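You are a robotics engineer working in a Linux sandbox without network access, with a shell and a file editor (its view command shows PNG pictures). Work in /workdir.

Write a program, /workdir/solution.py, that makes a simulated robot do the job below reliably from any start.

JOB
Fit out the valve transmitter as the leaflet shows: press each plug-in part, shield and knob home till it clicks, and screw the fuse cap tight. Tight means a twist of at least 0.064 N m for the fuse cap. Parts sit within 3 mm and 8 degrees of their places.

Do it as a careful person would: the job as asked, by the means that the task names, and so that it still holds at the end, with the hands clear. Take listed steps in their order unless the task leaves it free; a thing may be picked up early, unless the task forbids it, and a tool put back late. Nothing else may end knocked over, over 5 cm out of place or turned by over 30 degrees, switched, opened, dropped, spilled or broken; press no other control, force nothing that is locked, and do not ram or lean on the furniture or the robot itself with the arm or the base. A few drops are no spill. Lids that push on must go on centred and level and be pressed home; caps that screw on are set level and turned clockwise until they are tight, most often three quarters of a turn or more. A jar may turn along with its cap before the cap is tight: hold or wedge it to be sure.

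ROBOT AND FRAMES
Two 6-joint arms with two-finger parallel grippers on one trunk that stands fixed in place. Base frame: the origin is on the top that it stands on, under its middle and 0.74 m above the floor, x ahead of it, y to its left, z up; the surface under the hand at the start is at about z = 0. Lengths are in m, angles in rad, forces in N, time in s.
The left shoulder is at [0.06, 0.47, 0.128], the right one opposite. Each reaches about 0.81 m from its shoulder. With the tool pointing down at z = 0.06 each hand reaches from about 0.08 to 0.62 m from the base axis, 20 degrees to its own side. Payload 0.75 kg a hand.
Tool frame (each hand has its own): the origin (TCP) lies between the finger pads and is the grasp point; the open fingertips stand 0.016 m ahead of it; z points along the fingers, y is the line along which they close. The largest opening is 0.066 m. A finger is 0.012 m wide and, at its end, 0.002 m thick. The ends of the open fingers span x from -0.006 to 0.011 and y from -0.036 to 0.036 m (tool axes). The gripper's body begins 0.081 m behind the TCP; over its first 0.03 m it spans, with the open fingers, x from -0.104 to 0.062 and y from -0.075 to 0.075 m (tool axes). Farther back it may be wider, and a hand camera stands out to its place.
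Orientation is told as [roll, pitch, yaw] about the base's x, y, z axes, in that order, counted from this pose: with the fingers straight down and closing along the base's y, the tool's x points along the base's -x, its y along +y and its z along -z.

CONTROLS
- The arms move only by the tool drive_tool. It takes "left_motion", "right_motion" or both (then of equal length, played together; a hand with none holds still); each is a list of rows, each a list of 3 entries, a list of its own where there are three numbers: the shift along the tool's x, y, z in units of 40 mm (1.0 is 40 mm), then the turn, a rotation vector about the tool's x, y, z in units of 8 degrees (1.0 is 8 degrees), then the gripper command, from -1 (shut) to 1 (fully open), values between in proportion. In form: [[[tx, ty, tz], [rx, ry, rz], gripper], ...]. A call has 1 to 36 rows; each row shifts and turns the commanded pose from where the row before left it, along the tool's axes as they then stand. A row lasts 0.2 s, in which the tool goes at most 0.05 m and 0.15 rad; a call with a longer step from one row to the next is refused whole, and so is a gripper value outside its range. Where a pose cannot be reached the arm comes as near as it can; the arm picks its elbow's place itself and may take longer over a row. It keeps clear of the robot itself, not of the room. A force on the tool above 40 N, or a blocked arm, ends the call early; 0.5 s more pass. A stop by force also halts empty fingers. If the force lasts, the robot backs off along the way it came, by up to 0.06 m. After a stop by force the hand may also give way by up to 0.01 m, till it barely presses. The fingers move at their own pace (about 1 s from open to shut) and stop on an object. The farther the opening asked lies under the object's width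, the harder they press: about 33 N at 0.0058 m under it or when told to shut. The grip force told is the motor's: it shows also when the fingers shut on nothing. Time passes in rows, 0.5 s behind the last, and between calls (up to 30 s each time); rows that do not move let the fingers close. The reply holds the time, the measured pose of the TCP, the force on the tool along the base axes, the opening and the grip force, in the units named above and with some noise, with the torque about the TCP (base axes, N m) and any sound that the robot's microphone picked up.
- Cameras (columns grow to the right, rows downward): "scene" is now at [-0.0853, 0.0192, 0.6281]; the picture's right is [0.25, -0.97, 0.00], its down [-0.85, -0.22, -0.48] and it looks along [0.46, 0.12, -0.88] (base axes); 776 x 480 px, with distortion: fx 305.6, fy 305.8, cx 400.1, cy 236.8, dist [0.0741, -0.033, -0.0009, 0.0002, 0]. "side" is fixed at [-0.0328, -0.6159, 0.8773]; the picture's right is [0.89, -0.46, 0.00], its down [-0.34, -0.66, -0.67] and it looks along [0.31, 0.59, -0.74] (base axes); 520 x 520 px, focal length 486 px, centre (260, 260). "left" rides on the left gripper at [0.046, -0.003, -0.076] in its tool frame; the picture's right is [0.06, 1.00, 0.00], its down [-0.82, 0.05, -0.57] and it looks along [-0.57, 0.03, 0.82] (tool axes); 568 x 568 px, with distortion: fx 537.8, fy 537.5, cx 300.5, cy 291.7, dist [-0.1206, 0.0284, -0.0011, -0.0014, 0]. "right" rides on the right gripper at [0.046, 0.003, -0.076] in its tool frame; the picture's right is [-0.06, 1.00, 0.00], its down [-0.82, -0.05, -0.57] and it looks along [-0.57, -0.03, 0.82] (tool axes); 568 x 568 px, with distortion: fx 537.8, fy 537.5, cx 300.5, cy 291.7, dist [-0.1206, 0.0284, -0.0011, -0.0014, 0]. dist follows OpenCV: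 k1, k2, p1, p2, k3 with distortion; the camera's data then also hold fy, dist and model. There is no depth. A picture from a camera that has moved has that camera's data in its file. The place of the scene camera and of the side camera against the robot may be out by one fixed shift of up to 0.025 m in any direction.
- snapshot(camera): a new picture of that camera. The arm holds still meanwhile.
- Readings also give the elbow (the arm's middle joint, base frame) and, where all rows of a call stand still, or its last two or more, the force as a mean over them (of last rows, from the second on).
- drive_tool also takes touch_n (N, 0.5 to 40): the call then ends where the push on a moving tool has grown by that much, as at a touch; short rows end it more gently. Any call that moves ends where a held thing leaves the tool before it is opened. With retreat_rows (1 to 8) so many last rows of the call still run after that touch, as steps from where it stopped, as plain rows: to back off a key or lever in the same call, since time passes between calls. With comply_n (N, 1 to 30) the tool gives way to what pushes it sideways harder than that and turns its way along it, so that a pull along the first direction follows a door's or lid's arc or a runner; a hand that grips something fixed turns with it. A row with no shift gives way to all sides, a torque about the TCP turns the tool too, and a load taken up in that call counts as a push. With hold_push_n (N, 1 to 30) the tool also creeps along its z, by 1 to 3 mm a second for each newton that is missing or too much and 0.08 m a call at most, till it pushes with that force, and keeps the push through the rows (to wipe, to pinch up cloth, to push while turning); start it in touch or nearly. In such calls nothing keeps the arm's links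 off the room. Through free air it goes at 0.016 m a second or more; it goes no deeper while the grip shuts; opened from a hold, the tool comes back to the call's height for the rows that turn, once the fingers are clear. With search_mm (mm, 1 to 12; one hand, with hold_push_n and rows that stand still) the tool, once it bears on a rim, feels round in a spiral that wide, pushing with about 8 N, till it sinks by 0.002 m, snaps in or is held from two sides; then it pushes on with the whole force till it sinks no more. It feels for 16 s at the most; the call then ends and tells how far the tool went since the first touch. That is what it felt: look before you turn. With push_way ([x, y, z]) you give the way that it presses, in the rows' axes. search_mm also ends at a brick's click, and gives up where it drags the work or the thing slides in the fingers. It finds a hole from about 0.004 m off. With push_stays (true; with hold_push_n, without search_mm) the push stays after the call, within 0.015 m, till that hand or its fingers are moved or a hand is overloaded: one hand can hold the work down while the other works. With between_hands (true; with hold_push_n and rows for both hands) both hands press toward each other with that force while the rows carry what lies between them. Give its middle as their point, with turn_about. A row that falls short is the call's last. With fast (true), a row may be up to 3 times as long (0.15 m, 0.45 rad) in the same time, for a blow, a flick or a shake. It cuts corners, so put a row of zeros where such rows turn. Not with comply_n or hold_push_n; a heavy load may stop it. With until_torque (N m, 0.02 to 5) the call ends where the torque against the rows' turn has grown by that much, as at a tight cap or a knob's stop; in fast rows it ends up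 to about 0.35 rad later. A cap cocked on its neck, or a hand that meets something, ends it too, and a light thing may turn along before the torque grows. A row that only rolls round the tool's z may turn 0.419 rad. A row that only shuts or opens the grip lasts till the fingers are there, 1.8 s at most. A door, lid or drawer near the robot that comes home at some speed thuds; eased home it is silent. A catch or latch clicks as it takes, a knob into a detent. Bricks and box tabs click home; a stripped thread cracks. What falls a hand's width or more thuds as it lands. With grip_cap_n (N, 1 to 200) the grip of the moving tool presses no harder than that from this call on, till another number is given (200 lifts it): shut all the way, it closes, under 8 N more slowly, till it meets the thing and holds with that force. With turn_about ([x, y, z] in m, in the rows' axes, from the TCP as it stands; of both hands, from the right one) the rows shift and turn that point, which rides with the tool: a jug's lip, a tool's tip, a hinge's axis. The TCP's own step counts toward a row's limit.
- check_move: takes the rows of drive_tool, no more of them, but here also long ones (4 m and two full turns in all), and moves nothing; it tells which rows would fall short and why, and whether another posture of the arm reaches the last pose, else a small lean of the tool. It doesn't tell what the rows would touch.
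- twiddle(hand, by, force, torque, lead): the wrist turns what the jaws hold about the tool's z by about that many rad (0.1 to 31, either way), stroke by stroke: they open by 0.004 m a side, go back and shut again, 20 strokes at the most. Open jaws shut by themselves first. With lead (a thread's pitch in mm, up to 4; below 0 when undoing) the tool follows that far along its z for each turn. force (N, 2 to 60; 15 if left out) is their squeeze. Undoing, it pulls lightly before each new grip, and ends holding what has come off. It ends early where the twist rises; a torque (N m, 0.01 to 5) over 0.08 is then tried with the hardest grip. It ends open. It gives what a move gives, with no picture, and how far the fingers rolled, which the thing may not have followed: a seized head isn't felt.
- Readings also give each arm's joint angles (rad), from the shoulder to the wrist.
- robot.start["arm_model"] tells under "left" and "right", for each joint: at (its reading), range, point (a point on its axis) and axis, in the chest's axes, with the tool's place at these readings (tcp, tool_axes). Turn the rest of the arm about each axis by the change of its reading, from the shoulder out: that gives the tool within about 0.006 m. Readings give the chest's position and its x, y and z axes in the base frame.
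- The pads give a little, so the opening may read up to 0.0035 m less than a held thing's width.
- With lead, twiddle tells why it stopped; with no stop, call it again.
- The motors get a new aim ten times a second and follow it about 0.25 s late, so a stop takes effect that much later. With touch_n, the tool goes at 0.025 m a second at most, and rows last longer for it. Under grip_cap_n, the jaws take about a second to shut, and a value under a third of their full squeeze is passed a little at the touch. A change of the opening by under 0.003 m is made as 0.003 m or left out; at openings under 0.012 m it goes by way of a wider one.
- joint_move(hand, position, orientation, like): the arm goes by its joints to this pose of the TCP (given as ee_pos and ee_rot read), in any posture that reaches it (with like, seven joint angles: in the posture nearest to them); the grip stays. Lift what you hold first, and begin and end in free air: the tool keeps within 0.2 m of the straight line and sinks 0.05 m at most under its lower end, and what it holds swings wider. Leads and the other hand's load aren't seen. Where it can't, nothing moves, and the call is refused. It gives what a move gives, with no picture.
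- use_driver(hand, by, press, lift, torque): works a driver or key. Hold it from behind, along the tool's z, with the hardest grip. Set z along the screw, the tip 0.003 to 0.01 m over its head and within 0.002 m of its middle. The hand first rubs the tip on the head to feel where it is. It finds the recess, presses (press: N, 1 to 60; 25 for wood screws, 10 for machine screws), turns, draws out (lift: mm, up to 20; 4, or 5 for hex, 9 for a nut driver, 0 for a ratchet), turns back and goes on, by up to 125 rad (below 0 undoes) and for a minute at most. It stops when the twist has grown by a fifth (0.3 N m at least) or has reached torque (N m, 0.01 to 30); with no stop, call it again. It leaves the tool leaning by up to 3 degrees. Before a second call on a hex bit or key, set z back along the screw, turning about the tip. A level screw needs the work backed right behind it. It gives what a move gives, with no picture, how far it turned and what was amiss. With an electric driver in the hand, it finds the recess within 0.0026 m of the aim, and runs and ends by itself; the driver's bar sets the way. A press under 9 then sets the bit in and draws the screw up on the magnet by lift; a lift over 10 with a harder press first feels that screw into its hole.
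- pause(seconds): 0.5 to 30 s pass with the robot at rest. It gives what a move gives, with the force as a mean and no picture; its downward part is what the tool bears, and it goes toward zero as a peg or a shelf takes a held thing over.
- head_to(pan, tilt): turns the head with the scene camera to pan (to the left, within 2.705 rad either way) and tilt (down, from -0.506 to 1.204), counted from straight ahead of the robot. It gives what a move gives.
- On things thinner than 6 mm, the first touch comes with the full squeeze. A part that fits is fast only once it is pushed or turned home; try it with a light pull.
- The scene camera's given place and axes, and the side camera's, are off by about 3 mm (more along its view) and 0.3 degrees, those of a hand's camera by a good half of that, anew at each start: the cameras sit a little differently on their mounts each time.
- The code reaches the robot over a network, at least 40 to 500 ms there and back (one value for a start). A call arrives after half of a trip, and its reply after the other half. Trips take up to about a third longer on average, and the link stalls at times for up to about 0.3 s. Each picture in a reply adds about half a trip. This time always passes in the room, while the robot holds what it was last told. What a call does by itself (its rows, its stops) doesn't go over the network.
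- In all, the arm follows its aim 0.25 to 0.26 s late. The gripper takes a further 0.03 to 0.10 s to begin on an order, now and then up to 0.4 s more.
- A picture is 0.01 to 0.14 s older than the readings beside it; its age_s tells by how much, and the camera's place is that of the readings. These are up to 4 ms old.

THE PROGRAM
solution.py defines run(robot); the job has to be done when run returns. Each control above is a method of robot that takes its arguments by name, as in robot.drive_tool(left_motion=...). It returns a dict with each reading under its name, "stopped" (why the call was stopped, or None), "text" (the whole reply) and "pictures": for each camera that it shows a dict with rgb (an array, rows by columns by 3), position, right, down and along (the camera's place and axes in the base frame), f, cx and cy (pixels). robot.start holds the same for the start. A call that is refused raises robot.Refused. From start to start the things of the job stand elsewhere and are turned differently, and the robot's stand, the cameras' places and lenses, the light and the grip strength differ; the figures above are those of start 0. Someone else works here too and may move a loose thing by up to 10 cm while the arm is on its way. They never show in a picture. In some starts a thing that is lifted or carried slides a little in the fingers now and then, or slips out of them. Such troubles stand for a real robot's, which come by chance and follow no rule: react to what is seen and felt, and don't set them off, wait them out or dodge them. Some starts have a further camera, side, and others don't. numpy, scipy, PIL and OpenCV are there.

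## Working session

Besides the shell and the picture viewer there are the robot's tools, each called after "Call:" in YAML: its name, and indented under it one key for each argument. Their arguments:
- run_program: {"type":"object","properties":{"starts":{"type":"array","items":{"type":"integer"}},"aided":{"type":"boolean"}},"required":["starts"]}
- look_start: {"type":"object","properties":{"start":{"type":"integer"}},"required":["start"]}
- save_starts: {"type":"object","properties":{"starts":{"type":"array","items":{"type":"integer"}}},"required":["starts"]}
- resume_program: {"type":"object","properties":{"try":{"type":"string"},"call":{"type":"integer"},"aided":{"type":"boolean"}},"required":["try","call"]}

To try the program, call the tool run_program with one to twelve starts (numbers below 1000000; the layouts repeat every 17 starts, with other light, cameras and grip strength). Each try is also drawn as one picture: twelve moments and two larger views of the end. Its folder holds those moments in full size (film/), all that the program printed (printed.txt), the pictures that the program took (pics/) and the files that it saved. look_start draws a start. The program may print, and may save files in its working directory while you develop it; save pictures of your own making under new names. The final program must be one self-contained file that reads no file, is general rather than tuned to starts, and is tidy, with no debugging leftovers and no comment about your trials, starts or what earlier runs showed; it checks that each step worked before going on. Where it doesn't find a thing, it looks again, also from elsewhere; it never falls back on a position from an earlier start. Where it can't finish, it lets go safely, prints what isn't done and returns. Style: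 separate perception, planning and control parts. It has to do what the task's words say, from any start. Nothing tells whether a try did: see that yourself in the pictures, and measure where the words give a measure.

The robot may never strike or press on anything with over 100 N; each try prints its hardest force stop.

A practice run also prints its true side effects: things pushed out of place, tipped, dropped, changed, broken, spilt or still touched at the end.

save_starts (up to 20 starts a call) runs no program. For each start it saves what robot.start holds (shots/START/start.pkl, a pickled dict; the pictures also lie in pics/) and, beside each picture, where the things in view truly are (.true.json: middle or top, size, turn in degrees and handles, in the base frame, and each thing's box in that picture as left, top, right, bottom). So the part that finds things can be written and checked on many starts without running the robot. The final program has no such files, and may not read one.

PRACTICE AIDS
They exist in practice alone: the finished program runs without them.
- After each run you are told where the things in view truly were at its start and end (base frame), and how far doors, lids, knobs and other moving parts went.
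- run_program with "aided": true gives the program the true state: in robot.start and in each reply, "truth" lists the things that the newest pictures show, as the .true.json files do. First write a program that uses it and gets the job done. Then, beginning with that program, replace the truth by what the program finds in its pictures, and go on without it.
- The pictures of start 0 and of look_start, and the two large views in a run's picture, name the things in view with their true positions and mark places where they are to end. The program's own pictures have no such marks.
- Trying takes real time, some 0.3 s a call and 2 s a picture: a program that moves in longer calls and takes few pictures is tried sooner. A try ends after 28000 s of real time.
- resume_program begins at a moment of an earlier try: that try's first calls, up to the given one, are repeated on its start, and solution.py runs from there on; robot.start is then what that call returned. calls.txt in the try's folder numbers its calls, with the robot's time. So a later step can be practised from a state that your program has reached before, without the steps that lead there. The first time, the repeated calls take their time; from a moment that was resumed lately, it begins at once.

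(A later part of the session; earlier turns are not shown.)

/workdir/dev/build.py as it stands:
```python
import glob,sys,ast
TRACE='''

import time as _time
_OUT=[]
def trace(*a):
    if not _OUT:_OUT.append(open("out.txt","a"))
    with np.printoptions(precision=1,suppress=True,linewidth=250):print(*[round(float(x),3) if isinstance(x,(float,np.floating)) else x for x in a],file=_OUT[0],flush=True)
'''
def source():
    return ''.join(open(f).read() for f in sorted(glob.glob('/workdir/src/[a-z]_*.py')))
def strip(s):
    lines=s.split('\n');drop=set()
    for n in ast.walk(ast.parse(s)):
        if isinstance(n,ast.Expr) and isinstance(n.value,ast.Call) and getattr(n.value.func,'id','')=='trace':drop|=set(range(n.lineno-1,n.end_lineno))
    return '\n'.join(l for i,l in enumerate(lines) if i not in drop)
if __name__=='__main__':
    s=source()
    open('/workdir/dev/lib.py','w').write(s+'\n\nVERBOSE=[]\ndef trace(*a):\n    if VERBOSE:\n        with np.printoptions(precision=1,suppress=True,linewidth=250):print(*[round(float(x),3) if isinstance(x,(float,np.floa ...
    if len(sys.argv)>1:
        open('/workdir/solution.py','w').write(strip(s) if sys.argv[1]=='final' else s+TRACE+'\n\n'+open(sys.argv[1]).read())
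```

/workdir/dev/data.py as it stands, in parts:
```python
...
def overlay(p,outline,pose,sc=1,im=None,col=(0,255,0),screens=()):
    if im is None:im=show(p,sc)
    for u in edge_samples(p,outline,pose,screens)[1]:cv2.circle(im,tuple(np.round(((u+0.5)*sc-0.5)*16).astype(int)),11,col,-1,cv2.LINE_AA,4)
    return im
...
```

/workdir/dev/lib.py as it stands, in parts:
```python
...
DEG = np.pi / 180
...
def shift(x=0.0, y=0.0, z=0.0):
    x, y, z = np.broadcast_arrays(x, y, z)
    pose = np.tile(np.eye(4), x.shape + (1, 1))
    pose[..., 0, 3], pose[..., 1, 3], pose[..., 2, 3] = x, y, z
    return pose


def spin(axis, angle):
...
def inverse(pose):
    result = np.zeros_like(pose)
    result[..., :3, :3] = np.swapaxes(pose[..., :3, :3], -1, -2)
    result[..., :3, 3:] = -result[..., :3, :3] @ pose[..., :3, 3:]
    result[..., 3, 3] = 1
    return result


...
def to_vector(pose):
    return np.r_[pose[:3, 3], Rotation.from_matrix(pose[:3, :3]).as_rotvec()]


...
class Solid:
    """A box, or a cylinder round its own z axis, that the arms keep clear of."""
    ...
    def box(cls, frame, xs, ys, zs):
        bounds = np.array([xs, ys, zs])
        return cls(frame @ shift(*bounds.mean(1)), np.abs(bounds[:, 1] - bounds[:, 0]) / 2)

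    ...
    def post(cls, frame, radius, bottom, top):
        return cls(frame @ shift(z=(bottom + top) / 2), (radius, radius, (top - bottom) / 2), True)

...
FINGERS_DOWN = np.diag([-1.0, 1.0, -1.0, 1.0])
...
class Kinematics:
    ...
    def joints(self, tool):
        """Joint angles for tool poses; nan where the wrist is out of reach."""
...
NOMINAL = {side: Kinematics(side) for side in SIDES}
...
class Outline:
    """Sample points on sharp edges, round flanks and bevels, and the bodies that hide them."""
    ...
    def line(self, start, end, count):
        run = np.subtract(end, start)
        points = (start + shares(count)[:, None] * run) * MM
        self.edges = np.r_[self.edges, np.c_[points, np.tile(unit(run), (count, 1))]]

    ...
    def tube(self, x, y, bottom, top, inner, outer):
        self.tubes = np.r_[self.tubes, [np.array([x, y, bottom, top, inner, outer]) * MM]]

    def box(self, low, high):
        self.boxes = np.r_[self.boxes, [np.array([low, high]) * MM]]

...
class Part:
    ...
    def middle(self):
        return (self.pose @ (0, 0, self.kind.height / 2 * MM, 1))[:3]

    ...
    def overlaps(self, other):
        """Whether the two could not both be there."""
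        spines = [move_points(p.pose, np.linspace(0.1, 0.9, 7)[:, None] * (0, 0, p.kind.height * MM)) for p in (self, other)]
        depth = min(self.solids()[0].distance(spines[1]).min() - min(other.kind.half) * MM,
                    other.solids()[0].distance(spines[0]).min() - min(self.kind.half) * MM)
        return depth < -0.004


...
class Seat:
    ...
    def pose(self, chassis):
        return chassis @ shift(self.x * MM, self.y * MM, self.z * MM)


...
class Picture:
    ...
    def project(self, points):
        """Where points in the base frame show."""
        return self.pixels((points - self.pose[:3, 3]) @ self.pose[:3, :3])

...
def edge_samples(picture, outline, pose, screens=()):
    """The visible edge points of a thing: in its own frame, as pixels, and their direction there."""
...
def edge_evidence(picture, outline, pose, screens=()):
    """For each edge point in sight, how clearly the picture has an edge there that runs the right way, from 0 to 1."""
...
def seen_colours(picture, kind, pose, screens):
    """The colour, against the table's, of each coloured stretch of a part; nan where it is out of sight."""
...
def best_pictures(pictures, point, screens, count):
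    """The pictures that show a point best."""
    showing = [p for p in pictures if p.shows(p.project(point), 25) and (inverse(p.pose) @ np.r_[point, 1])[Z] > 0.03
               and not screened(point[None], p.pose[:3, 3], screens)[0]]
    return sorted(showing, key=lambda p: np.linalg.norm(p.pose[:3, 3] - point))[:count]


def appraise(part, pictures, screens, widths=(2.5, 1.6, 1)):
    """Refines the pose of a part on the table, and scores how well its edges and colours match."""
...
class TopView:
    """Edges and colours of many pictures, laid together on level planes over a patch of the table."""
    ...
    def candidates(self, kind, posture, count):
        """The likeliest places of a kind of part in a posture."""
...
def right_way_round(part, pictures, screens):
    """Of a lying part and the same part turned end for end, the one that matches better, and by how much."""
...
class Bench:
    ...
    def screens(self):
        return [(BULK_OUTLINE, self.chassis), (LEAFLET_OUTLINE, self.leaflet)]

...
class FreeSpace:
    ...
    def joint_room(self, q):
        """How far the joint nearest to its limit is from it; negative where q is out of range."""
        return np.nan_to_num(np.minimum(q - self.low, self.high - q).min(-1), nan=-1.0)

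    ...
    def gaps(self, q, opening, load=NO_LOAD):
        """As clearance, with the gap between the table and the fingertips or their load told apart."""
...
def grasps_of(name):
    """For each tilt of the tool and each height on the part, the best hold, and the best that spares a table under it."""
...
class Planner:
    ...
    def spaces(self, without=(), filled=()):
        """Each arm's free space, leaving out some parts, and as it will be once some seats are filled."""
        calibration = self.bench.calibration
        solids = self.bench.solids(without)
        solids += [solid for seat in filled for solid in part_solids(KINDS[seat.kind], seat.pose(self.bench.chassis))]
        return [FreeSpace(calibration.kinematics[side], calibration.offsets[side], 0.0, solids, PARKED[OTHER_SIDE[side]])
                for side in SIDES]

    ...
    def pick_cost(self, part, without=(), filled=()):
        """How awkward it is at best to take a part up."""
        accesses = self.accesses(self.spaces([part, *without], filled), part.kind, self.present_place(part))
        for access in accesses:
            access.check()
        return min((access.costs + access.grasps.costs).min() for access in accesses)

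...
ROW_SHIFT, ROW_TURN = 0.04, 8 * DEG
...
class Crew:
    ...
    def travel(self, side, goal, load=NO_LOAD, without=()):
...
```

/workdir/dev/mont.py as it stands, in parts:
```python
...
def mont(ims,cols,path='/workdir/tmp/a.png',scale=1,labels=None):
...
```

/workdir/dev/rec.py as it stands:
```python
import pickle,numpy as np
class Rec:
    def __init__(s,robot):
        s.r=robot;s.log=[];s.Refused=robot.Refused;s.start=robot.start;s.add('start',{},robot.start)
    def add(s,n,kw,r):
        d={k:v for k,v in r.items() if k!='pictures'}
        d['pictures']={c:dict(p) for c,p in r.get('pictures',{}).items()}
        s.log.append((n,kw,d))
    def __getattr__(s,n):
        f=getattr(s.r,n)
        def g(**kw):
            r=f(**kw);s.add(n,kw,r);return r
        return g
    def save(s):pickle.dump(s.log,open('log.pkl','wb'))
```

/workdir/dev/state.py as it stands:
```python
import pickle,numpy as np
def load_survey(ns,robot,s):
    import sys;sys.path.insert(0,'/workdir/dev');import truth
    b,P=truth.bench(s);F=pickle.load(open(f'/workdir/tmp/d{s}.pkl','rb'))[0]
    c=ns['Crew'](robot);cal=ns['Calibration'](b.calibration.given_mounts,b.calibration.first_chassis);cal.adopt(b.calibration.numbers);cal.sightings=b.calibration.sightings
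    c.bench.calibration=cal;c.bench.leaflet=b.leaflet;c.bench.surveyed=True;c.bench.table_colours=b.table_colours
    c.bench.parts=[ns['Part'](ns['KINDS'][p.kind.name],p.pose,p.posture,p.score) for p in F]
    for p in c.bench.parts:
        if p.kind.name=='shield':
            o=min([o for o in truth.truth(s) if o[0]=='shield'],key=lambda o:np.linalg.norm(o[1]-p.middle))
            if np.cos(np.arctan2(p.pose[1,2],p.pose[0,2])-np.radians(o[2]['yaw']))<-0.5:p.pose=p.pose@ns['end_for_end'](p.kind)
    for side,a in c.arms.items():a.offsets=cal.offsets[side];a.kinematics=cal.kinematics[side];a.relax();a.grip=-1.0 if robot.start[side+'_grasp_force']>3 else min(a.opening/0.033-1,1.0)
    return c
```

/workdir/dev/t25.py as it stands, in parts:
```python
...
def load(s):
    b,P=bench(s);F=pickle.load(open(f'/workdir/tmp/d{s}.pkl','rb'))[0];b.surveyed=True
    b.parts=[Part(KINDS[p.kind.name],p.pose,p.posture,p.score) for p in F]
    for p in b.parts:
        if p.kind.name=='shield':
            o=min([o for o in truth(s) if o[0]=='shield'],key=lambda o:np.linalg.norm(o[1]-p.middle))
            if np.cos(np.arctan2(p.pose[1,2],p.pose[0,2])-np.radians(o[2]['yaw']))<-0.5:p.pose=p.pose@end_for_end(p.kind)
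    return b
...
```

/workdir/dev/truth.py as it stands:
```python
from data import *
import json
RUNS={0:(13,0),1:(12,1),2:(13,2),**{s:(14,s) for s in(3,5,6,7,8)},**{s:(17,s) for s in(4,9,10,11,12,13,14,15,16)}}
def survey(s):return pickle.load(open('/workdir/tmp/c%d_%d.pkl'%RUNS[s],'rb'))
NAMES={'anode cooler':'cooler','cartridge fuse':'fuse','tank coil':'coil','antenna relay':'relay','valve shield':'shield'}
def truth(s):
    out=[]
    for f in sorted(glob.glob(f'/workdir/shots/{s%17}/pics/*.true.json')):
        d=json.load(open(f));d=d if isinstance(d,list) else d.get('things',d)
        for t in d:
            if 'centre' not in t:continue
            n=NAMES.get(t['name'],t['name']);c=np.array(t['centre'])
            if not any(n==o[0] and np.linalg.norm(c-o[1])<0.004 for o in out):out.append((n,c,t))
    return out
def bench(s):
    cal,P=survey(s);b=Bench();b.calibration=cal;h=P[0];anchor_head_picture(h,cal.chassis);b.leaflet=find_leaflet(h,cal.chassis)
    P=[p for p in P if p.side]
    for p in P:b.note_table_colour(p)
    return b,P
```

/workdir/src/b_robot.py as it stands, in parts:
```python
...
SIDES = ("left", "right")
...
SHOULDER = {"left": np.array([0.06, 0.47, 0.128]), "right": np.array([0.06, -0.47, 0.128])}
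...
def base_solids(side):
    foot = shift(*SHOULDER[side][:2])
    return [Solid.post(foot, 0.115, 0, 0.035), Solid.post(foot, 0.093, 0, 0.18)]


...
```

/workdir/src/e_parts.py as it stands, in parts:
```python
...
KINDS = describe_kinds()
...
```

View /workdir/tmp/a.png

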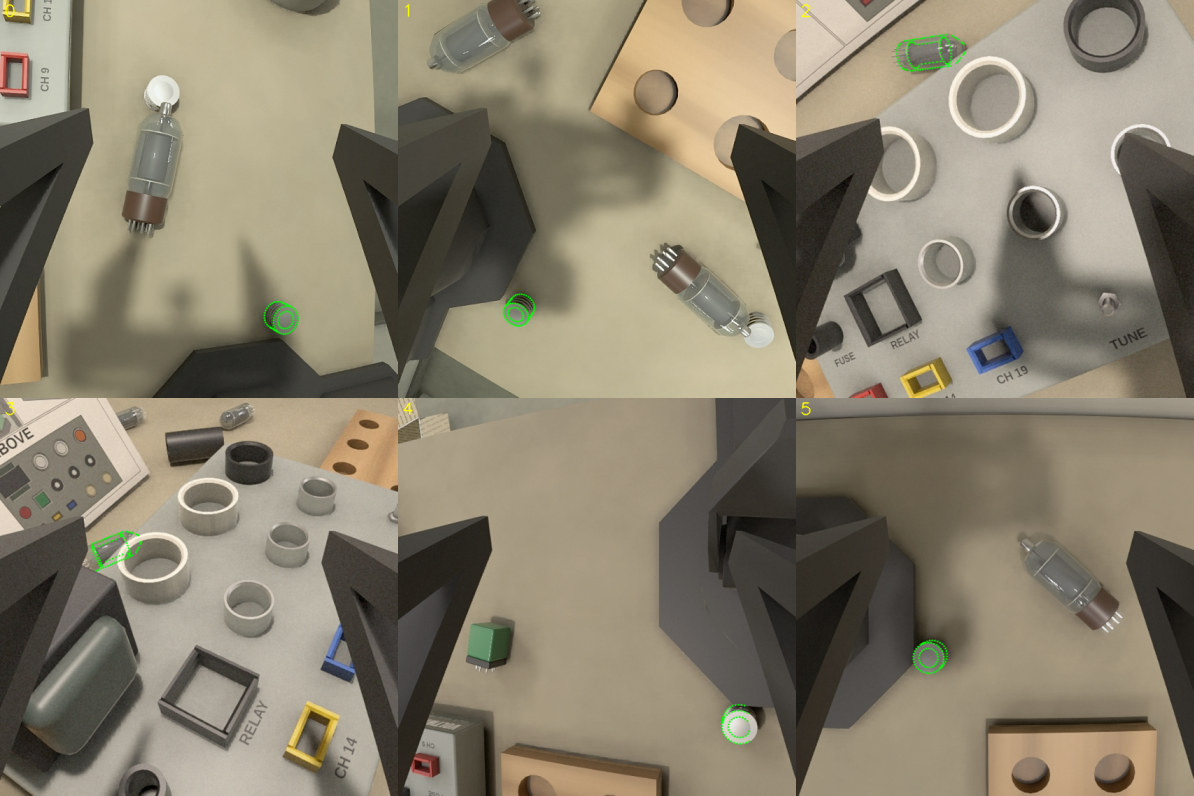

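```bash
cd /workdir; export OMP_NUM_THREADS=1 OPENBLAS_NUM_THREADS=1; tail -n 1 tmp/o1
cat > dev/x10.py <<'EOF'
import sys;sys.path.insert(0,'/workdir/dev')
from rec import Rec
import state,re
def probe(robot,a,poses,grip):
    rows=[];cur=a.aim
    for P in poses:
        st=to_vector(inverse(cur)@P);rows.append([(st[:3]/ROW_SHIFT).tolist(),(st[3:]/ROW_TURN).tolist(),grip]);cur=P
    return robot.check_move(left_motion=rows)['text']
def run(robot):
    c=state.load_survey(globals(),robot,14);a=c.arms['left']
    c.travel('left',NOMINAL['left'].joints(shift(0.28,0.40,0.12)@FINGERS_DOWN))
    for az in(0,-22.5,-45):
      for tilt in(0,25,50):
        for yaw in(0,180):
          for z in(0.004,0.03):
            R=spin(Z,az*DEG)@spin(Y,tilt*DEG)@spin(Z,yaw*DEG*0.94)@FINGERS_DOWN
            P=[shift(0.06,0.47)@spin(Z,az*DEG)@shift(r,0,z)@spin(Z,-az*DEG)@R@shift(z=-0.016) for r in np.r_[0.2,0.2,np.arange(0.17,0.085,-0.0025)[:33]]]
            P[0]=shift(z=0.1)@P[0]
            t=probe(robot,a,P,0.0);trace(az,tilt,yaw,z,t[:260].replace('\n',' '))
EOF
python dev/build.py dev/x10.py
```

```text
6 25 54s coi:l50(15) outval:l-70(13) outval:l115>lyin(21) outval:l40(11) coo:l35(11) coo:l-15(11) smaval:r-50(13) smaval:r40(12) smaval:r-75(12) shi:l-80(23) shi:r-70(17) shi:r-80(14) rel:l-95>lyin(26) rel:l35(16) fus:r-35(14) fuscap:l-15(10) redcry:r-60>rack(30) redcry:r-30(13) yelcry:r80>lyin(40) yelcry:r40>rack(29) yelcry:r-25(13) blucry:r-60>rack(28) blucry:r-10(12) kno:r-10(11) kno:r0(11)
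```

Call:
resume_program:
  try: "runs/017_start14"
  call: 108

```text
start 14: the program ran to its end; ended at 280 s after 39 calls; force stops 0; side effects: none; picture: runs/022_start14/film.png
truly, at the start (base frame, m): anode cooler middle [0.431, 0.145, 0.009], turned -90.0 degrees; anode cooler middle [0.177, 0.433, 0.009], turned -83.0 degrees; cartridge fuse middle [0.379, -0.247, 0.019], turned -33.0 degrees; output valve middle [0.438, 0.372, 0.018], turned 3.0 degrees; output valve middle [0.294, 0.496, 0.018], turned -132.0 degrees; tank coil middle [0.509, 0.259, 0.015], turned -136.0 degrees; antenna relay middle [0.127, 0.203, 0.014], turned 170.0 degrees; small valve middle [0.449, 0.001, 0.01], turned -56.0 degrees; valve shield middle [0.391, -0.483, 0.016], turned -152.0 degrees; small valve middle [0.084, -0.07, 0.01], turned 27.0 degrees; valve shield middle [0.445, -0.078, 0.016], turned 85.0 degrees; small valve middle [0.495, -0.366, 0.01], turned -175.0 degrees; valve shield middle [0.411, -0.394, 0.016], turned 124.0 degrees; red crystal middle [0.237, -0.437, 0.005], turned -72.0 degrees; yellow crystal middle [0.309, -0.387, 0.005], turned 127.0 degrees; blue crystal middle [0.247, -0.39, 0.005], turned -106.0 degrees
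truly, at the end (base frame, m): anode cooler middle [0.431, 0.145, 0.009], turned -90.0 degrees; anode cooler middle [0.177, 0.433, 0.009], turned -83.0 degrees; cartridge fuse middle [0.379, -0.247, 0.019], turned -33.0 degrees; output valve middle [0.438, 0.372, 0.018], turned 3.0 degrees; output valve middle [0.294, 0.496, 0.018], turned -132.0 degrees; tank coil middle [0.509, 0.259, 0.015], turned -136.0 degrees; antenna relay middle [0.127, 0.203, 0.014], turned 170.0 degrees; small valve middle [0.449, 0.001, 0.01], turned -56.0 degrees; valve shield middle [0.391, -0.483, 0.016], turned -152.0 degrees; small valve middle [0.084, -0.07, 0.01], turned 27.0 degrees; valve shield middle [0.445, -0.078, 0.016], turned 85.0 degrees; small valve middle [0.495, -0.366, 0.01], turned -175.0 degrees; valve shield middle [0.411, -0.394, 0.016], turned 124.0 degrees; red crystal middle [0.237, -0.437, 0.005], turned -72.0 degrees; yellow crystal middle [0.309, -0.387, 0.005], turned 127.0 degrees; blue crystal middle [0.247, -0.39, 0.005], turned -106.0 degrees
```

```bash
cd /workdir; cut -c1-230 runs/022_start14/out.txt
```

```text
travel left 2 None [-2.9 -4.7 -1.   2.3 -2.2 -6.7]
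0 0 0 0.004 left hand would fall short: row 18, 19, 20, 21, 22, 23, 24, 25, 26, 27, 28, 29, 30, 31, 32, 33, 34, 35 (row 18: the arm would meet the robot's body; short by 0.005 m and 0.0 rad; no clear posture reaches the last pose 
0 0 0 0.03 left hand would fall short: row 20, 21, 22, 23, 24, 25, 26, 27, 28, 29, 30, 31, 32, 33, 34, 35 (row 20: the arm would meet the robot's body; short by 0.004 m and 0.0 rad; no clear posture reaches the last pose from here
0 0 180 0.004 left hand would fall short: row 9, 10, 11, 12, 13, 14, 15, 16, 17, 18, 19, 20, 21, 22, 23, 24, 25, 26, 27, 28, 29, 30, 31, 32, 33, 34, 35 (row 9: the arm would meet the robot's body; short by 0.003 m and 0.0 rad; no 
0 0 180 0.03 left hand would fall short: row 17, 18, 19, 20, 21, 22, 23, 24, 25, 26, 27, 28, 29, 30, 31, 32, 33, 34, 35 (row 17: the arm would meet the robot's body; short by 0.004 m and 0.0 rad; no clear posture reaches the last 
0 25 0 0.004 left hand would fall short: row 28, 29, 30, 31, 32, 33, 34, 35 (row 28: the arm would meet the robot's body; short by 0.005 m and 0.0 rad; no clear posture reaches the last pose from here)
0 25 0 0.03 left hand would fall short: row 24, 25, 26, 27, 28, 29, 30, 31, 32, 33, 34, 35 (row 24: the arm would meet the robot's body; short by 0.003 m and 0.0 rad; no clear posture reaches the last pose from here)
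0 25 180 0.004 left hand would fall short: row 27, 28, 29, 30, 31, 32, 33, 34, 35 (row 27: the arm would meet the robot's body; short by 0.004 m and 0.0 rad; no clear posture reaches the last pose from here)
0 25 180 0.03 left hand would fall short: row 26, 27, 28, 29, 30, 31, 32, 33, 34, 35 (row 26: the arm would meet the robot's body; short by 0.004 m and 0.0 rad; no clear posture reaches the last pose from here)
0 50 0 0.004 left hand would fall short: row 34, 35 (row 34: the arm would meet the robot's body; short by 0.005 m and 0.0 rad; no clear posture reaches the last pose from here; it does with the tool turned by [-0.244, 0.367, 0.27
0 50 0 0.03 left hand would fall short: row 26, 27, 28, 29, 30, 31, 32, 33, 34, 35 (row 26: the arm would meet the robot's body; short by 0.004 m and 0.0 rad; no clear posture reaches the last pose from here)
0 50 180 0.004 left hand would fall short: row 32, 33, 34, 35 (row 32: the arm would meet the robot's body; short by 0.005 m and 0.0 rad; no clear posture reaches the last pose from here)
0 50 180 0.03 left hand would fall short: row 27, 28, 29, 30, 31, 32, 33, 34, 35 (row 27: the arm would meet the robot's body; short by 0.005 m and 0.0 rad; no clear posture reaches the last pose from here)
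-22.5 0 0 0.004 left hand would fall short: row 18, 19, 20, 21, 22, 23, 24, 25, 26, 27, 28, 29, 30, 31, 32, 33, 34, 35 (row 18: the arm would meet the robot's body; short by 0.006 m and 0.0 rad; no clear posture reaches the last p
-22.5 0 0 0.03 left hand would fall short: row 21, 22, 23, 24, 25, 26, 27, 28, 29, 30, 31, 32, 33, 34, 35 (row 21: the arm would meet the robot's body; short by 0.005 m and 0.0 rad; no clear posture reaches the last pose from here
-22.5 0 180 0.004 left hand would fall short: row 9, 10, 11, 12, 13, 14, 15, 16, 17, 18, 19, 20, 21, 22, 23, 24, 25, 26, 27, 28, 29, 30, 31, 32, 33, 34, 35 (row 9: the arm would meet the robot's body; short by 0.003 m and 0.0 rad;
-22.5 0 180 0.03 left hand would fall short: row 16, 17, 18, 19, 20, 21, 22, 23, 24, 25, 26, 27, 28, 29, 30, 31, 32, 33, 34, 35 (row 16: the arm would meet the robot's body; short by 0.003 m and 0.0 rad; no clear posture reaches t
-22.5 25 0 0.004 left hand would fall short: row 27, 28, 29, 30, 31, 32, 33, 34, 35 (row 27: the arm would meet the robot's body; short by 0.004 m and 0.0 rad; no clear posture reaches the last pose from here)
-22.5 25 0 0.03 left hand would fall short: row 24, 25, 26, 27, 28, 29, 30, 31, 32, 33, 34, 35 (row 24: the arm would meet the robot's body; short by 0.005 m and 0.0 rad; no clear posture reaches the last pose from here)
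-22.5 25 180 0.004 left hand would fall short: row 26, 27, 28, 29, 30, 31, 32, 33, 34, 35 (row 26: the arm would meet the robot's body; short by 0.006 m and 0.0 rad; no clear posture reaches the last pose from here)
-22.5 25 180 0.03 left hand would fall short: row 24, 25, 26, 27, 28, 29, 30, 31, 32, 33, 34, 35 (row 24: the arm would meet the robot's body; short by 0.004 m and 0.0 rad; no clear posture reaches the last pose from here)
-22.5 50 0 0.004 left hand would fall short: row 33, 34, 35 (row 33: the arm would meet the robot's body; short by 0.004 m and 0.0 rad; no clear posture reaches the last pose from here; it does with the tool turned by [0.192, 0.48
-22.5 50 0 0.03 left hand would fall short: row 25, 26, 27, 28, 29, 30, 31, 32, 33, 34, 35 (row 25: the arm would meet the robot's body; short by 0.004 m and 0.0 rad; no clear posture reaches the last pose from here)
-22.5 50 180 0.004 left hand would fall short: row 31, 32, 33, 34, 35 (row 31: the arm would meet the robot's body; short by 0.005 m and 0.0 rad; no clear posture reaches the last pose from here)
-22.5 50 180 0.03 left hand would fall short: row 25, 26, 27, 28, 29, 30, 31, 32, 33, 34, 35 (row 25: the arm would meet the robot's body; short by 0.005 m and 0.0 rad; no clear posture reaches the last pose from here)
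-45 0 0 0.004 left hand would fall short: row 18, 19, 20, 21, 22, 23, 24, 25, 26, 27, 28, 29, 30, 31, 32, 33, 34, 35 (row 18: the arm would meet the robot's body; short by 0.005 m and 0.0 rad; no clear posture reaches the last pos
-45 0 0 0.03 left hand would fall short: row 21, 22, 23, 24, 25, 26, 27, 28, 29, 30, 31, 32, 33, 34, 35 (row 21: the arm would meet the robot's body; short by 0.004 m and 0.0 rad; no clear posture reaches the last pose from here)
-45 0 180 0.004 left hand would fall short: row 9, 10, 11, 12, 13, 14, 15, 16, 17, 18, 19, 20, 21, 22, 23, 24, 25, 26, 27, 28, 29, 30, 31, 32, 33, 34, 35 (row 9: the arm would meet the robot's body; short by 0.003 m and 0.0 rad; n
-45 0 180 0.03 left hand would fall short: row 17, 18, 19, 20, 21, 22, 23, 24, 25, 26, 27, 28, 29, 30, 31, 32, 33, 34, 35 (row 17: the arm would meet the robot's body; short by 0.004 m and 0.0 rad; no clear posture reaches the las
-45 25 0 0.004 left hand would fall short: row 27, 28, 29, 30, 31, 32, 33, 34, 35 (row 27: the arm would meet the robot's body; short by 0.004 m and 0.0 rad; no clear posture reaches the last pose from here)
-45 25 0 0.03 left hand would fall short: row 24, 25, 26, 27, 28, 29, 30, 31, 32, 33, 34, 35 (row 24: the arm would meet the robot's body; short by 0.004 m and 0.0 rad; no clear posture reaches the last pose from here)
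-45 25 180 0.004 left hand would fall short: row 29, 30, 31, 32, 33, 34, 35 (row 29: the arm would meet the robot's body; short by 0.005 m and 0.0 rad; no clear posture reaches the last pose from here)
-45 25 180 0.03 left hand would fall short: row 28, 29, 30, 31, 32, 33, 34, 35 (row 28: the arm would meet the robot's body; short by 0.006 m and 0.0 rad; no clear posture reaches the last pose from here)
-45 50 0 0.004 left hand would fall short: row 33, 34, 35 (row 33: the arm would meet the robot's body; short by 0.003 m and 0.0 rad; no clear posture reaches the last pose from here; it does with the tool turned by [0.087, 0.436,
-45 50 0 0.03 left hand would fall short: row 25, 26, 27, 28, 29, 30, 31, 32, 33, 34, 35 (row 25: the arm would meet the robot's body; short by 0.004 m and 0.0 rad; no clear posture reaches the last pose from here)
-45 50 180 0.004 left hand would fall short: row 34, 35 (row 34: the arm would meet the robot's body; short by 0.004 m and 0.0 rad; no clear posture reaches the last pose from here; it does with the tool turned by [0.175, 0.436, 0
-45 50 180 0.03 left hand would fall short: row 28, 29, 30, 31, 32, 33, 34, 35 (row 28: the arm would meet the robot's body; short by 0.004 m and 0.0 rad; no clear posture reaches the last pose from here)
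```

```bash
cd /workdir/dev; export OMP_NUM_THREADS=1 OPENBLAS_NUM_THREADS=1; cat > t27.py <<'EOF'
from truth import *
from mont import *
np.set_printoptions(precision=2,suppress=True,linewidth=200)
def octo(a,h):
    o=Outline();R=a/np.cos(np.pi/8)
    for k in range(-3,3):
        t0,t1=(k+0.5)*np.pi/4,(k+1.5)*np.pi/4
        o.line((R*np.cos(t0),R*np.sin(t0),h),(R*np.cos(t1),R*np.sin(t1),h),12)
    o.tube(0,0,0,150,0,75);return o
A=np.arange(96,110,1.);Hs=np.arange(0,32,2.);acc=np.zeros((len(A),len(Hs)));ims=[];n=0
for s in(14,5,3,9):
    b,P=bench(s)
    for side in SIDES:
        W=b.calibration.kinematics[side].base@shift(z=-0.128)
        for p in P:
            if len(edge_samples(p,octo(102,10),W)[0])<20:continue
            n+=1;acc+=np.array([[edge_evidence(p,octo(a,h),W).mean() for h in Hs] for a in A]);ims.append((p,W))
print(n);print(Hs);print(np.c_[A,acc/n])
i,j=np.unravel_index(acc.argmax(),acc.shape)
mont([overlay(p,octo(A[i],Hs[j]),W) for p,W in ims[::max(1,len(ims)//6)][:6]],3,scale=0.7)
EOF
python t27.py
```

```text
39
[ 0.  2.  4.  6.  8. 10. 12. 14. 16. 18. 20. 22. 24. 26. 28. 30.]
[[ 96.     0.34   0.27   0.21   0.22   0.23   0.2    0.12   0.11   0.11   0.12   0.14   0.16   0.16   0.14   0.14   0.13]
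 [ 97.     0.4    0.36   0.28   0.26   0.26   0.24   0.17   0.13   0.13   0.15   0.17   0.18   0.19   0.17   0.16   0.14]
 [ 98.     0.45   0.44   0.39   0.37   0.35   0.32   0.26   0.19   0.18   0.18   0.19   0.21   0.21   0.19   0.18   0.17]
 [ 99.     0.5    0.51   0.48   0.48   0.47   0.42   0.35   0.27   0.24   0.23   0.25   0.26   0.26   0.25   0.23   0.22]
 [100.     0.57   0.56   0.54   0.55   0.57   0.55   0.48   0.38   0.32   0.29   0.29   0.3    0.3    0.28   0.25   0.23]
 [101.     0.61   0.63   0.6    0.61   0.64   0.64   0.58   0.46   0.39   0.35   0.32   0.3    0.31   0.29   0.26   0.24]
 [102.     0.62   0.64   0.65   0.62   0.64   0.65   0.61   0.5    0.43   0.39   0.36   0.34   0.31   0.28   0.25   0.23]
 [103.     0.57   0.61   0.64   0.62   0.61   0.63   0.61   0.52   0.44   0.4    0.38   0.36   0.34   0.3    0.27   0.24]
 [104.     0.52   0.57   0.6    0.58   0.58   0.59   0.59   0.53   0.46   0.42   0.4    0.38   0.35   0.34   0.3    0.26]
 [105.     0.5    0.54   0.57   0.55   0.54   0.53   0.53   0.51   0.46   0.43   0.4    0.39   0.37   0.33   0.3    0.28]
 [106.     0.47   0.51   0.52   0.52   0.5    0.51   0.51   0.47   0.43   0.42   0.4    0.39   0.37   0.35   0.29   0.27]
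 [107.     0.45   0.48   0.49   0.47   0.45   0.47   0.47   0.46   0.39   0.39   0.39   0.37   0.37   0.34   0.31   0.27]
 [108.     0.41   0.45   0.46   0.44   0.4    0.42   0.43   0.41   0.38   0.35   0.35   0.35   0.35   0.34   0.31   0.28]
 [109.     0.37   0.4    0.42   0.41   0.37   0.36   0.38   0.38   0.35   0.32   0.31   0.32   0.32   0.32   0.3    0.28]]
```

View /workdir/tmp/a.png

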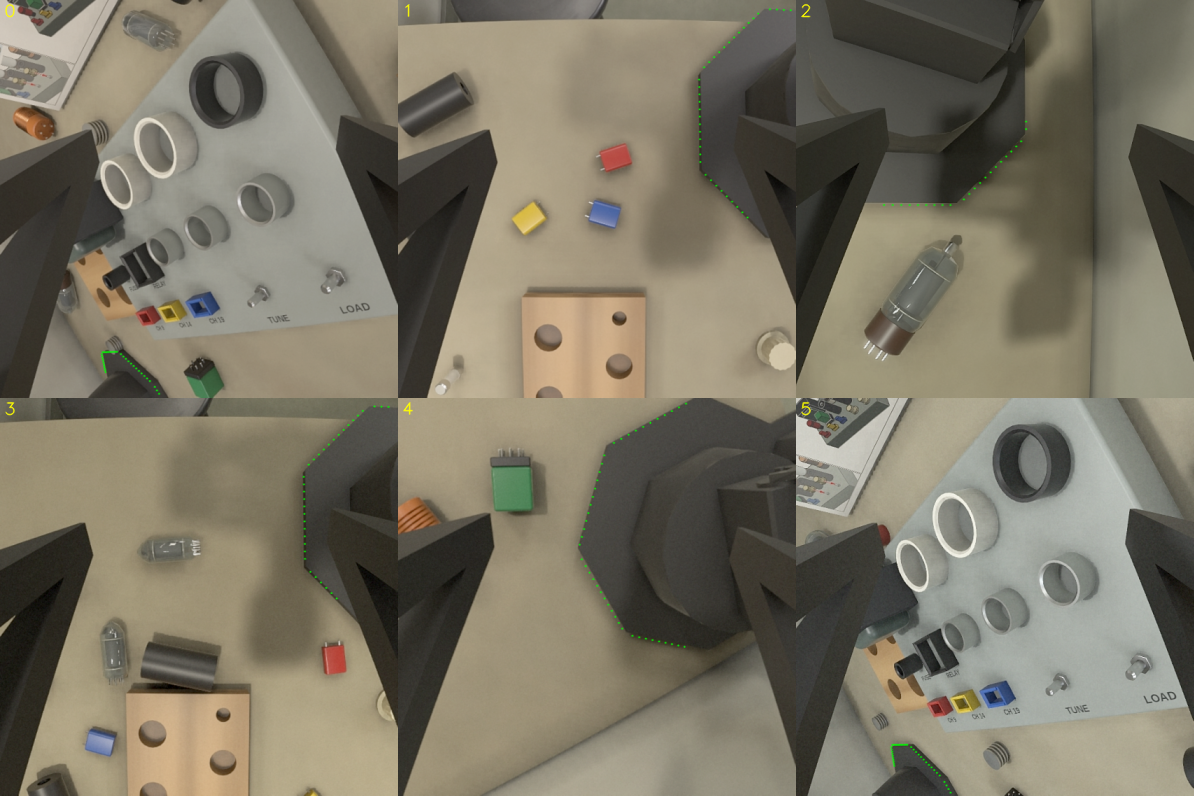

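```bash
cd /workdir; export OMP_NUM_THREADS=1 OPENBLAS_NUM_THREADS=1; python - <<'EOF'
p='/workdir/src/b_robot.py';s=open(p).read()
s=s.replace('''    foot = shift(*SHOULDER[side][:2])
    return [Solid.post(foot, 0.115, 0, 0.035), Solid.post(foot, 0.093, 0, 0.18)]
''','''    """An arm's eight-sided foot plate, its turntable, and the girth round that which the robot keeps the hand from."""
    foot = shift(*SHOULDER[side][:2])
    plate = [Solid.box(foot @ spin(Z, k * np.pi / 4), (-0.1035, 0.1035), (-0.043, 0.043), (0, 0.013)) for k in range(4)]
    return plate + [Solid.post(foot, 0.093, 0, 0.18), Solid.post(foot, 0.108, 0.04, 0.09)]
''')
open(p,'w').write(s)
EOF
cd dev; python build.py; cat > t26.py <<'EOF'
from t25 import *
from mont import *
for s,name,xy in((5,'cooler',(18,345)),(14,'cooler',(175,432)),(10,'small valve',(475,-25))):
    b=load(s);pl=Planner(b);p=min(b.parts,key=lambda p:np.linalg.norm(p.middle[:2]*1e3-xy));print(s,p.kind.name,p.middle,pl.pick_cost(p))
    G=grasps_of(name)
    for sp in pl.spaces([p]):
      for skew in((0,) if name=='cooler' else(0,-10,-20,-30,10,20,30,90)):
        turned=p.pose@spin(Z,np.arange(0,360,5)*DEG);T=(turned[:,None]@G.poses).reshape(-1,4,4);T=T[(abs(T[:,2,1])<0.7)&(T[:,2,2]<0)]
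        c=T[:,:3,3]*(1,1,0);T=shift(*c.T)@spin(Z,skew*DEG)@shift(*-c.T)@T
        q=sp.kinematics.joints(T);ok=sp.joint_room(q)>0.02;T,q=T[ok],q[ok]
        if not len(q):continue
        w=G.widths[0]/max(np.cos(skew*DEG),0.38)+0.017*abs(np.tan(skew*DEG))*(skew!=90)
        g,t=sp.gaps(q,w+0.005);g[t<0.0005]=-1;i=g.argmax();print('  ',sp.side,skew,len(q),'best gap %.1f'%(g[i]*1e3),'tool z',T[i,:3,2],'y',T[i,:3,1],'x',T[i,:3,0],(T[i,:3,3]-p.middle)*1e3,q[i])
EOF
python t26.py
```

```text
5 cooler [0.018 0.345 0.009] 13.421073827000205
   left 0 6825 best gap 2.8 tool z [-0.546  0.543 -0.638] y [-0.707 -0.707  0.003] x [ 0.45  -0.453 -0.77 ] [ 4.375 -4.294 21.463] [-1.282  0.134  2.485 -0.386  1.356  2.896]
14 cooler [0.175 0.432 0.009] 3.314862552347316
   left 0 29458 best gap 8.4 tool z [-0.632  0.111 -0.767] y [ 0.174  0.985 -0.001] x [-0.755  0.134  0.642] [ 7.858 -1.37  16.512] [-0.243  0.079  2.446 -0.046  1.315 -0.041]
10 small valve [ 0.475 -0.025  0.011] inf
   left 0 4047 best gap -6.0 tool z [-0.237 -0.592 -0.77 ] y [ 0.88  -0.466  0.087] x [ 0.411  0.658 -0.632] [11.38  23.602 11.255] [-0.641  1.08   0.628 -0.693  1.299  1.595]
   left -10 3941 best gap -6.1 tool z [ 0.157 -0.218 -0.963] y [ 0.761 -0.595  0.259] x [ 0.629  0.774 -0.073] [ 2.328 12.168 13.657] [-0.851  1.     0.649 -0.027  1.221  1.399]
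   left -20 3842 best gap -6.2 tool z [ 0.117 -0.242 -0.963] y [ 0.646 -0.718  0.259] x [ 0.754  0.653 -0.073] [ 2.328 12.168 13.657] [-0.835  1.014  0.622 -0.08   1.244  1.6  ]
   left -30 3959 best gap -6.1 tool z [ 0.073 -0.259 -0.963] y [-0.512  0.819 -0.259] x [-0.856 -0.512  0.073] [ 7.017 20.492 12.799] [-0.805  1.019  0.613 -0.133  1.269 -1.329]
   left 10 4156 best gap -0.6 tool z [ 0.141 -0.125 -0.982] y [ 0.937 -0.304  0.174] x [ 0.32   0.945 -0.075] [ 7.836 20.044 14.03 ] [-0.852  1.156  0.326  0.025  1.47   1.039]
   left 20 4254 best gap 0.7 tool z [ 0.05  -0.257 -0.965] y [ 0.987 -0.137  0.087] x [ 0.155  0.957 -0.247] [ 6.843 15.197 12.143] [-0.806  1.087  0.48  -0.145  1.351  0.93 ]
   left 30 4245 best gap -0.6 tool z [ 0.013 -0.331 -0.943] y [0.999 0.038 0.   ] x [-0.036  0.943 -0.331] [ 9.995 18.926 12.243] [-0.771  1.034  0.6   -0.241  1.266  0.807]
   left 90 4225 best gap 0.5 tool z [ 0.18  -0.19  -0.965] y [ 0.464  0.881 -0.087] x [-0.867  0.433 -0.247] [10.92  18.438 12.197] [-0.845  1.017  0.618  0.01   1.24  -0.373]
   right 0 8815 best gap 2.8 tool z [ 0.052  0.278 -0.959] y [-0.881  0.464  0.087] x [-0.47  -0.841 -0.269] [10.776 18.539 10.205] [ 0.774  1.001  0.666  0.174  1.244 -0.337]
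   right -10 8076 best gap 3.5 tool z [ 0.046  0.198 -0.979] y [-0.787  0.61   0.087] x [-0.615 -0.767 -0.184] [10.705 18.59   9.209] [ 0.792  1.113  0.435  0.11   1.42  -0.118]
   right -20 8177 best gap 4.5 tool z [ 0.079  0.188 -0.979] y [-0.669  0.738  0.087] x [-0.739 -0.648 -0.184] [12.932 22.808  9.262] [0.805 1.135 0.392 0.075 1.424 0.072]
   right -30 8731 best gap 4.7 tool z [ 0.111  0.171 -0.979] y [-0.531  0.843  0.087] x [-0.84  -0.51  -0.184] [12.932 22.808  9.262] [0.816 1.107 0.448 0.039 1.386 0.259]
   right 10 9217 best gap 1.1 tool z [ 0.057  0.176 -0.983] y [-0.952  0.306 -0.   ] x [-0.301 -0.936 -0.185] [10.011 18.956  9.243] [ 0.801  1.136  0.388  0.084  1.453 -0.461]
   right 20 9404 best gap 0.6 tool z [ 0.037  0.267 -0.963] y [-0.991  0.136 -0.   ] x [-0.131 -0.954 -0.27 ] [10.005 18.946 10.243] [ 0.774  1.026  0.615  0.175  1.288 -0.69 ]
   right 30 9438 best gap -0.6 tool z [ 0.079  0.188 -0.979] y [-0.996 -0.037 -0.087] x [ 0.052 -0.982 -0.184] [11.545 23.54   9.262] [ 0.807  1.128  0.405  0.076  1.418 -0.813]
   right 90 5700 best gap -5.4 tool z [ 0.148  0.118 -0.982] y [-0.462 -0.87  -0.174] x [ 0.875 -0.479  0.075] [10.222 24.19  13.099] [ 0.842  1.141  0.364 -0.031  1.45  -1.804]
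```

```bash
cd /workdir; export OMP_NUM_THREADS=1 OPENBLAS_NUM_THREADS=1; cat dev/t15.py; cat > dev/t28.py <<'EOF'
from t25 import *
from mont import *
ims=[]
for s,name,xy in((5,'cooler',(131,150)),(15,'fuse',(424,-325))):
    b=load(s);P=bench(s)[1];k=KINDS[name];c=np.array(xy)*1e-3
    v=TopView(P,c-0.08,c+0.08,b.screens(),b.is_open)
    for p in v.candidates(k,'standing',3):
        s0=p.score;appraise(p,P,b.screens());Q=best_pictures(P,p.middle,b.screens(),5)
        print(s,p.middle,round(s0,2),round(p.score,2),[o.kind.name for o in b.parts if p.overlaps(o)],[edge_evidence(q,k.outline,p.pose).mean().round(2) for q in Q],np.array([seen_colours(q,k,p.pose,[])[0] for q in Q]).round(2).tolist())
    p=Part(k,shift(*c),'standing')
    for q in best_pictures(P,p.middle,b.screens(),4):
        u=np.clip(q.project(p.middle).astype(int),60,508);ims.append(q.rgb[u[1]-60:u[1]+60,u[0]-60:u[0]+60])
mont(ims,4,scale=2)
rows={}
for s in range(17):
    b=load(s);P=bench(s)[1];F=pickle.load(open(f'/workdir/tmp/d{s}.pkl','rb'))[0]
    for p in F:
        p=Part(KINDS[p.kind.name],p.pose,p.posture)
        if p.posture!='lying':continue
        p,m=right_way_round(p,P,b.screens());o=min([o for o in truth(s) if o[0]==p.kind.name],key=lambda o:np.linalg.norm(o[1]-p.middle),default=None)
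        if o is None or np.linalg.norm(o[1]-p.middle)>0.015:continue
        rows.setdefault(p.kind.name.split()[-1] if 'crys' in p.kind.name else p.kind.name,[]).append((round(m,2),int(round(((np.degrees(np.arctan2(p.pose[1,2],p.pose[0,2]))-o[2]['yaw'])%360)/90))%4))
for k,v in rows.items():print(k,' '.join('%.2f/%d'%x for x in sorted(v)))
EOF
cd dev; python t28.py
```

```text
from truth import *
from mont import *
import time,sys
np.set_printoptions(precision=2,suppress=True,linewidth=200)
def crop(part,P,sc,size=110):
    p=best_pictures(P,part.middle,sc,1)[0];u=p.project(part.middle);k=size/(1.3*(part.kind.height+20)*1e-3*538/np.linalg.norm(p.pose[:3,3]-part.middle))
    im=show(p);im=cv2.warpAffine(im,np.array([[k,0,size/2-k*u[0]],[0,k,size/2-k*u[1]]]),(size,size),flags=cv2.INTER_CUBIC)
    f=(p.project((part.pose@[0,0,-0.012,1])[:3])-u)*k+size/2;cv2.circle(im,tuple(f.astype(int)),3,(0,255,0),-1);return im
if __name__=='__main__':
  for s in map(int,sys.argv[1:]):
    b,P=bench(s);t=time.time();pts=b.open_table(0.02)
    tv=TopView(P,pts.min(0)[:2],pts.max(0)[:2],b.screens(),b.is_open);T=truth(s)
    F=find_parts(tv,P,b.screens(),PART_COUNTS,[],False);E=[]
    for c in F:
        m=c.middle-c.pose[:3,2]*c.kind.pins/2e3;d=[m-o[1] for o in T if o[0]==c.kind.name]
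        if d:E.append(min(d,key=np.linalg.norm)*1e3)
    E=np.array(E);med=np.median(E,0);F.sort(key=lambda c:list(KINDS).index(c.kind.name))
    print(s,len(F),'t %.0f'%(time.time()-t),'shift',med,'res',np.linalg.norm((E-med)[:,:2],axis=1).round(1),'\n   ',np.array([c.score for c in F]))
    pickle.dump((F,[crop(c,P,b.screens(),72) for c in F]),open(f'/workdir/tmp/d{s}.pkl','wb'))
5 [0.129 0.149 0.01 ] 0.25 0.53 ['output valve'] [np.float32(0.54), np.float32(0.71), np.float32(0.62), np.float32(0.5), np.float32(0.55)] [[-0.06, 0.12, -0.8], [-0.07, 0.21, 0.49], [-0.08, 0.21, 0.41], [-0.08, 0.19, -0.02], [-0.07, 0.16, -0.23]]
5 [0.136 0.19  0.009] 0.13 0.19 ['output valve'] [np.float32(0.23), np.float32(0.17), np.float32(0.19), np.float32(0.25), np.float32(0.23)] [[-0.09, 0.17, -0.44], [-0.08, 0.13, -0.51], [-0.1, 0.16, -0.31], [-0.09, 0.17, -0.3], [-0.1, 0.19, -0.18]]
5 [0.135 0.159 0.01 ] 0.11 0.19 ['output valve'] [np.float32(0.18), np.float32(0.25), np.float32(0.21), np.float32(0.3), np.float32(0.22)] [[-0.06, 0.13, -0.83], [-0.06, 0.14, -0.05], [-0.05, 0.1, 0.02], [-0.03, 0.06, -0.21], [nan, nan, nan]]
15 [ 0.417 -0.338  0.018] 0.18 0.21 [] [np.float32(0.45), np.float32(0.22), np.float32(0.55), np.float32(0.22), np.float32(0.17)] [[0.0, -0.01, -0.48], [0.01, 0.01, 0.2], [-0.01, 0.07, -0.15], [-0.0, 0.01, 0.02], [-0.02, 0.04, -0.05]]
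15 [ 0.388 -0.376  0.019] 0.15 0.15 ['shield'] [np.float32(0.32), np.float32(0.15), np.float32(0.21), np.float32(0.23), np.float32(0.2)] [[-0.06, 0.17, -0.72], [-0.06, 0.19, -0.82], [-0.06, 0.17, -0.42], [-0.06, 0.18, -0.54], [-0.07, 0.15, -0.9]]
15 [ 0.418 -0.328  0.019] 0.15 0.31 [] [np.float32(0.68), np.float32(0.47), np.float32(0.41), np.float32(0.5), np.float32(0.39)] [[-0.07, 0.2, 0.48], [-0.06, 0.18, 0.61], [-0.13, 0.28, 0.8], [-0.13, 0.25, 0.85], [0.01, 0.01, -0.07]]
coil 0.18/2 0.22/2 0.24/2 0.27/2 0.34/2 0.35/2 0.35/2 0.38/2 0.39/2 0.41/2 0.47/1 0.48/2 0.54/2 0.56/2 0.62/2 0.64/2 0.73/2
output valve 0.22/3 0.27/1 0.27/3 0.28/3 0.29/3 0.29/3 0.29/3 0.29/3 0.29/3 0.30/3 0.31/3 0.31/3 0.32/2 0.32/3 0.33/3 0.33/3 0.33/3 0.33/3 0.34/3 0.34/3 0.34/3 0.34/3 0.35/3 0.35/3 0.35/3 0.36/3 0.36/3 0.36/3 0.36/3 0.37/2 0.37/3 0.38/3 0.38/3 0.39/3
small valve 0.15/1 0.21/1 0.22/1 0.25/1 0.27/1 0.28/1 0.29/1 0.29/1 0.30/1 0.31/1 0.33/1 0.34/1 0.35/1 0.35/1 0.35/1 0.35/1 0.35/1 0.36/1 0.37/1 0.37/1 0.37/1 0.38/1 0.38/1 0.38/1 0.39/1 0.40/1 0.41/1 0.44/1 0.44/1 0.44/1 0.45/1 0.46/1 0.47/1 0.48/1 0.48/1 0.48/1 0.48/1 0.49/1 0.50/1 0.50/1 0.51/1 0.54/1 0.55/1 0.56/1 0.57/1 0.58/1 0.59/1 0.60/1 0.63/1 0.66/1 0.76/1
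shield 0.01/0 0.02/0 0.03/0 0.03/1 0.04/0 0.06/0 0.06/0 0.09/0 0.11/0 0.12/0 0.13/0 0.15/2 0.16/0 0.17/0 0.17/0 0.19/0 0.20/0 0.24/0 0.24/2 0.24/2 0.26/0 0.26/0 0.28/0 0.29/0 0.29/2 0.30/0 0.31/0 0.32/0 0.33/0 0.34/0 0.34/2 0.36/0 0.36/2 0.39/1 0.40/2 0.41/0 0.41/0 0.43/1 0.45/0 0.46/0 0.46/0 0.48/0 0.50/0 0.51/0 0.51/0 0.53/0 0.54/0 0.55/0 0.57/0 0.63/0 0.65/2
relay 0.14/0 0.14/0 0.16/0 0.17/0 0.19/0 0.20/0 0.22/0 0.22/0 0.23/0 0.24/0 0.25/0 0.25/0 0.25/0 0.26/0 0.27/0 0.27/0 0.32/0
crystal 0.00/3 0.02/3 0.02/3 0.03/3 0.04/3 0.04/3 0.06/3 0.06/3 0.08/3 0.08/3 0.09/3 0.11/3 0.11/3 0.12/3 0.14/3 0.14/3 0.14/3 0.14/3 0.14/3 0.15/3 0.15/3 0.16/3 0.17/3 0.17/3 0.18/3 0.19/3 0.19/3 0.20/3 0.20/3 0.21/3 0.21/3 0.21/3 0.21/3 0.22/3 0.22/3 0.23/3 0.25/3 0.26/3 0.27/3 0.27/3 0.27/3 0.28/3 0.29/3 0.30/3 0.30/3 0.31/3 0.42/3 0.50/3 0.55/3 0.55/3 0.63/3
```

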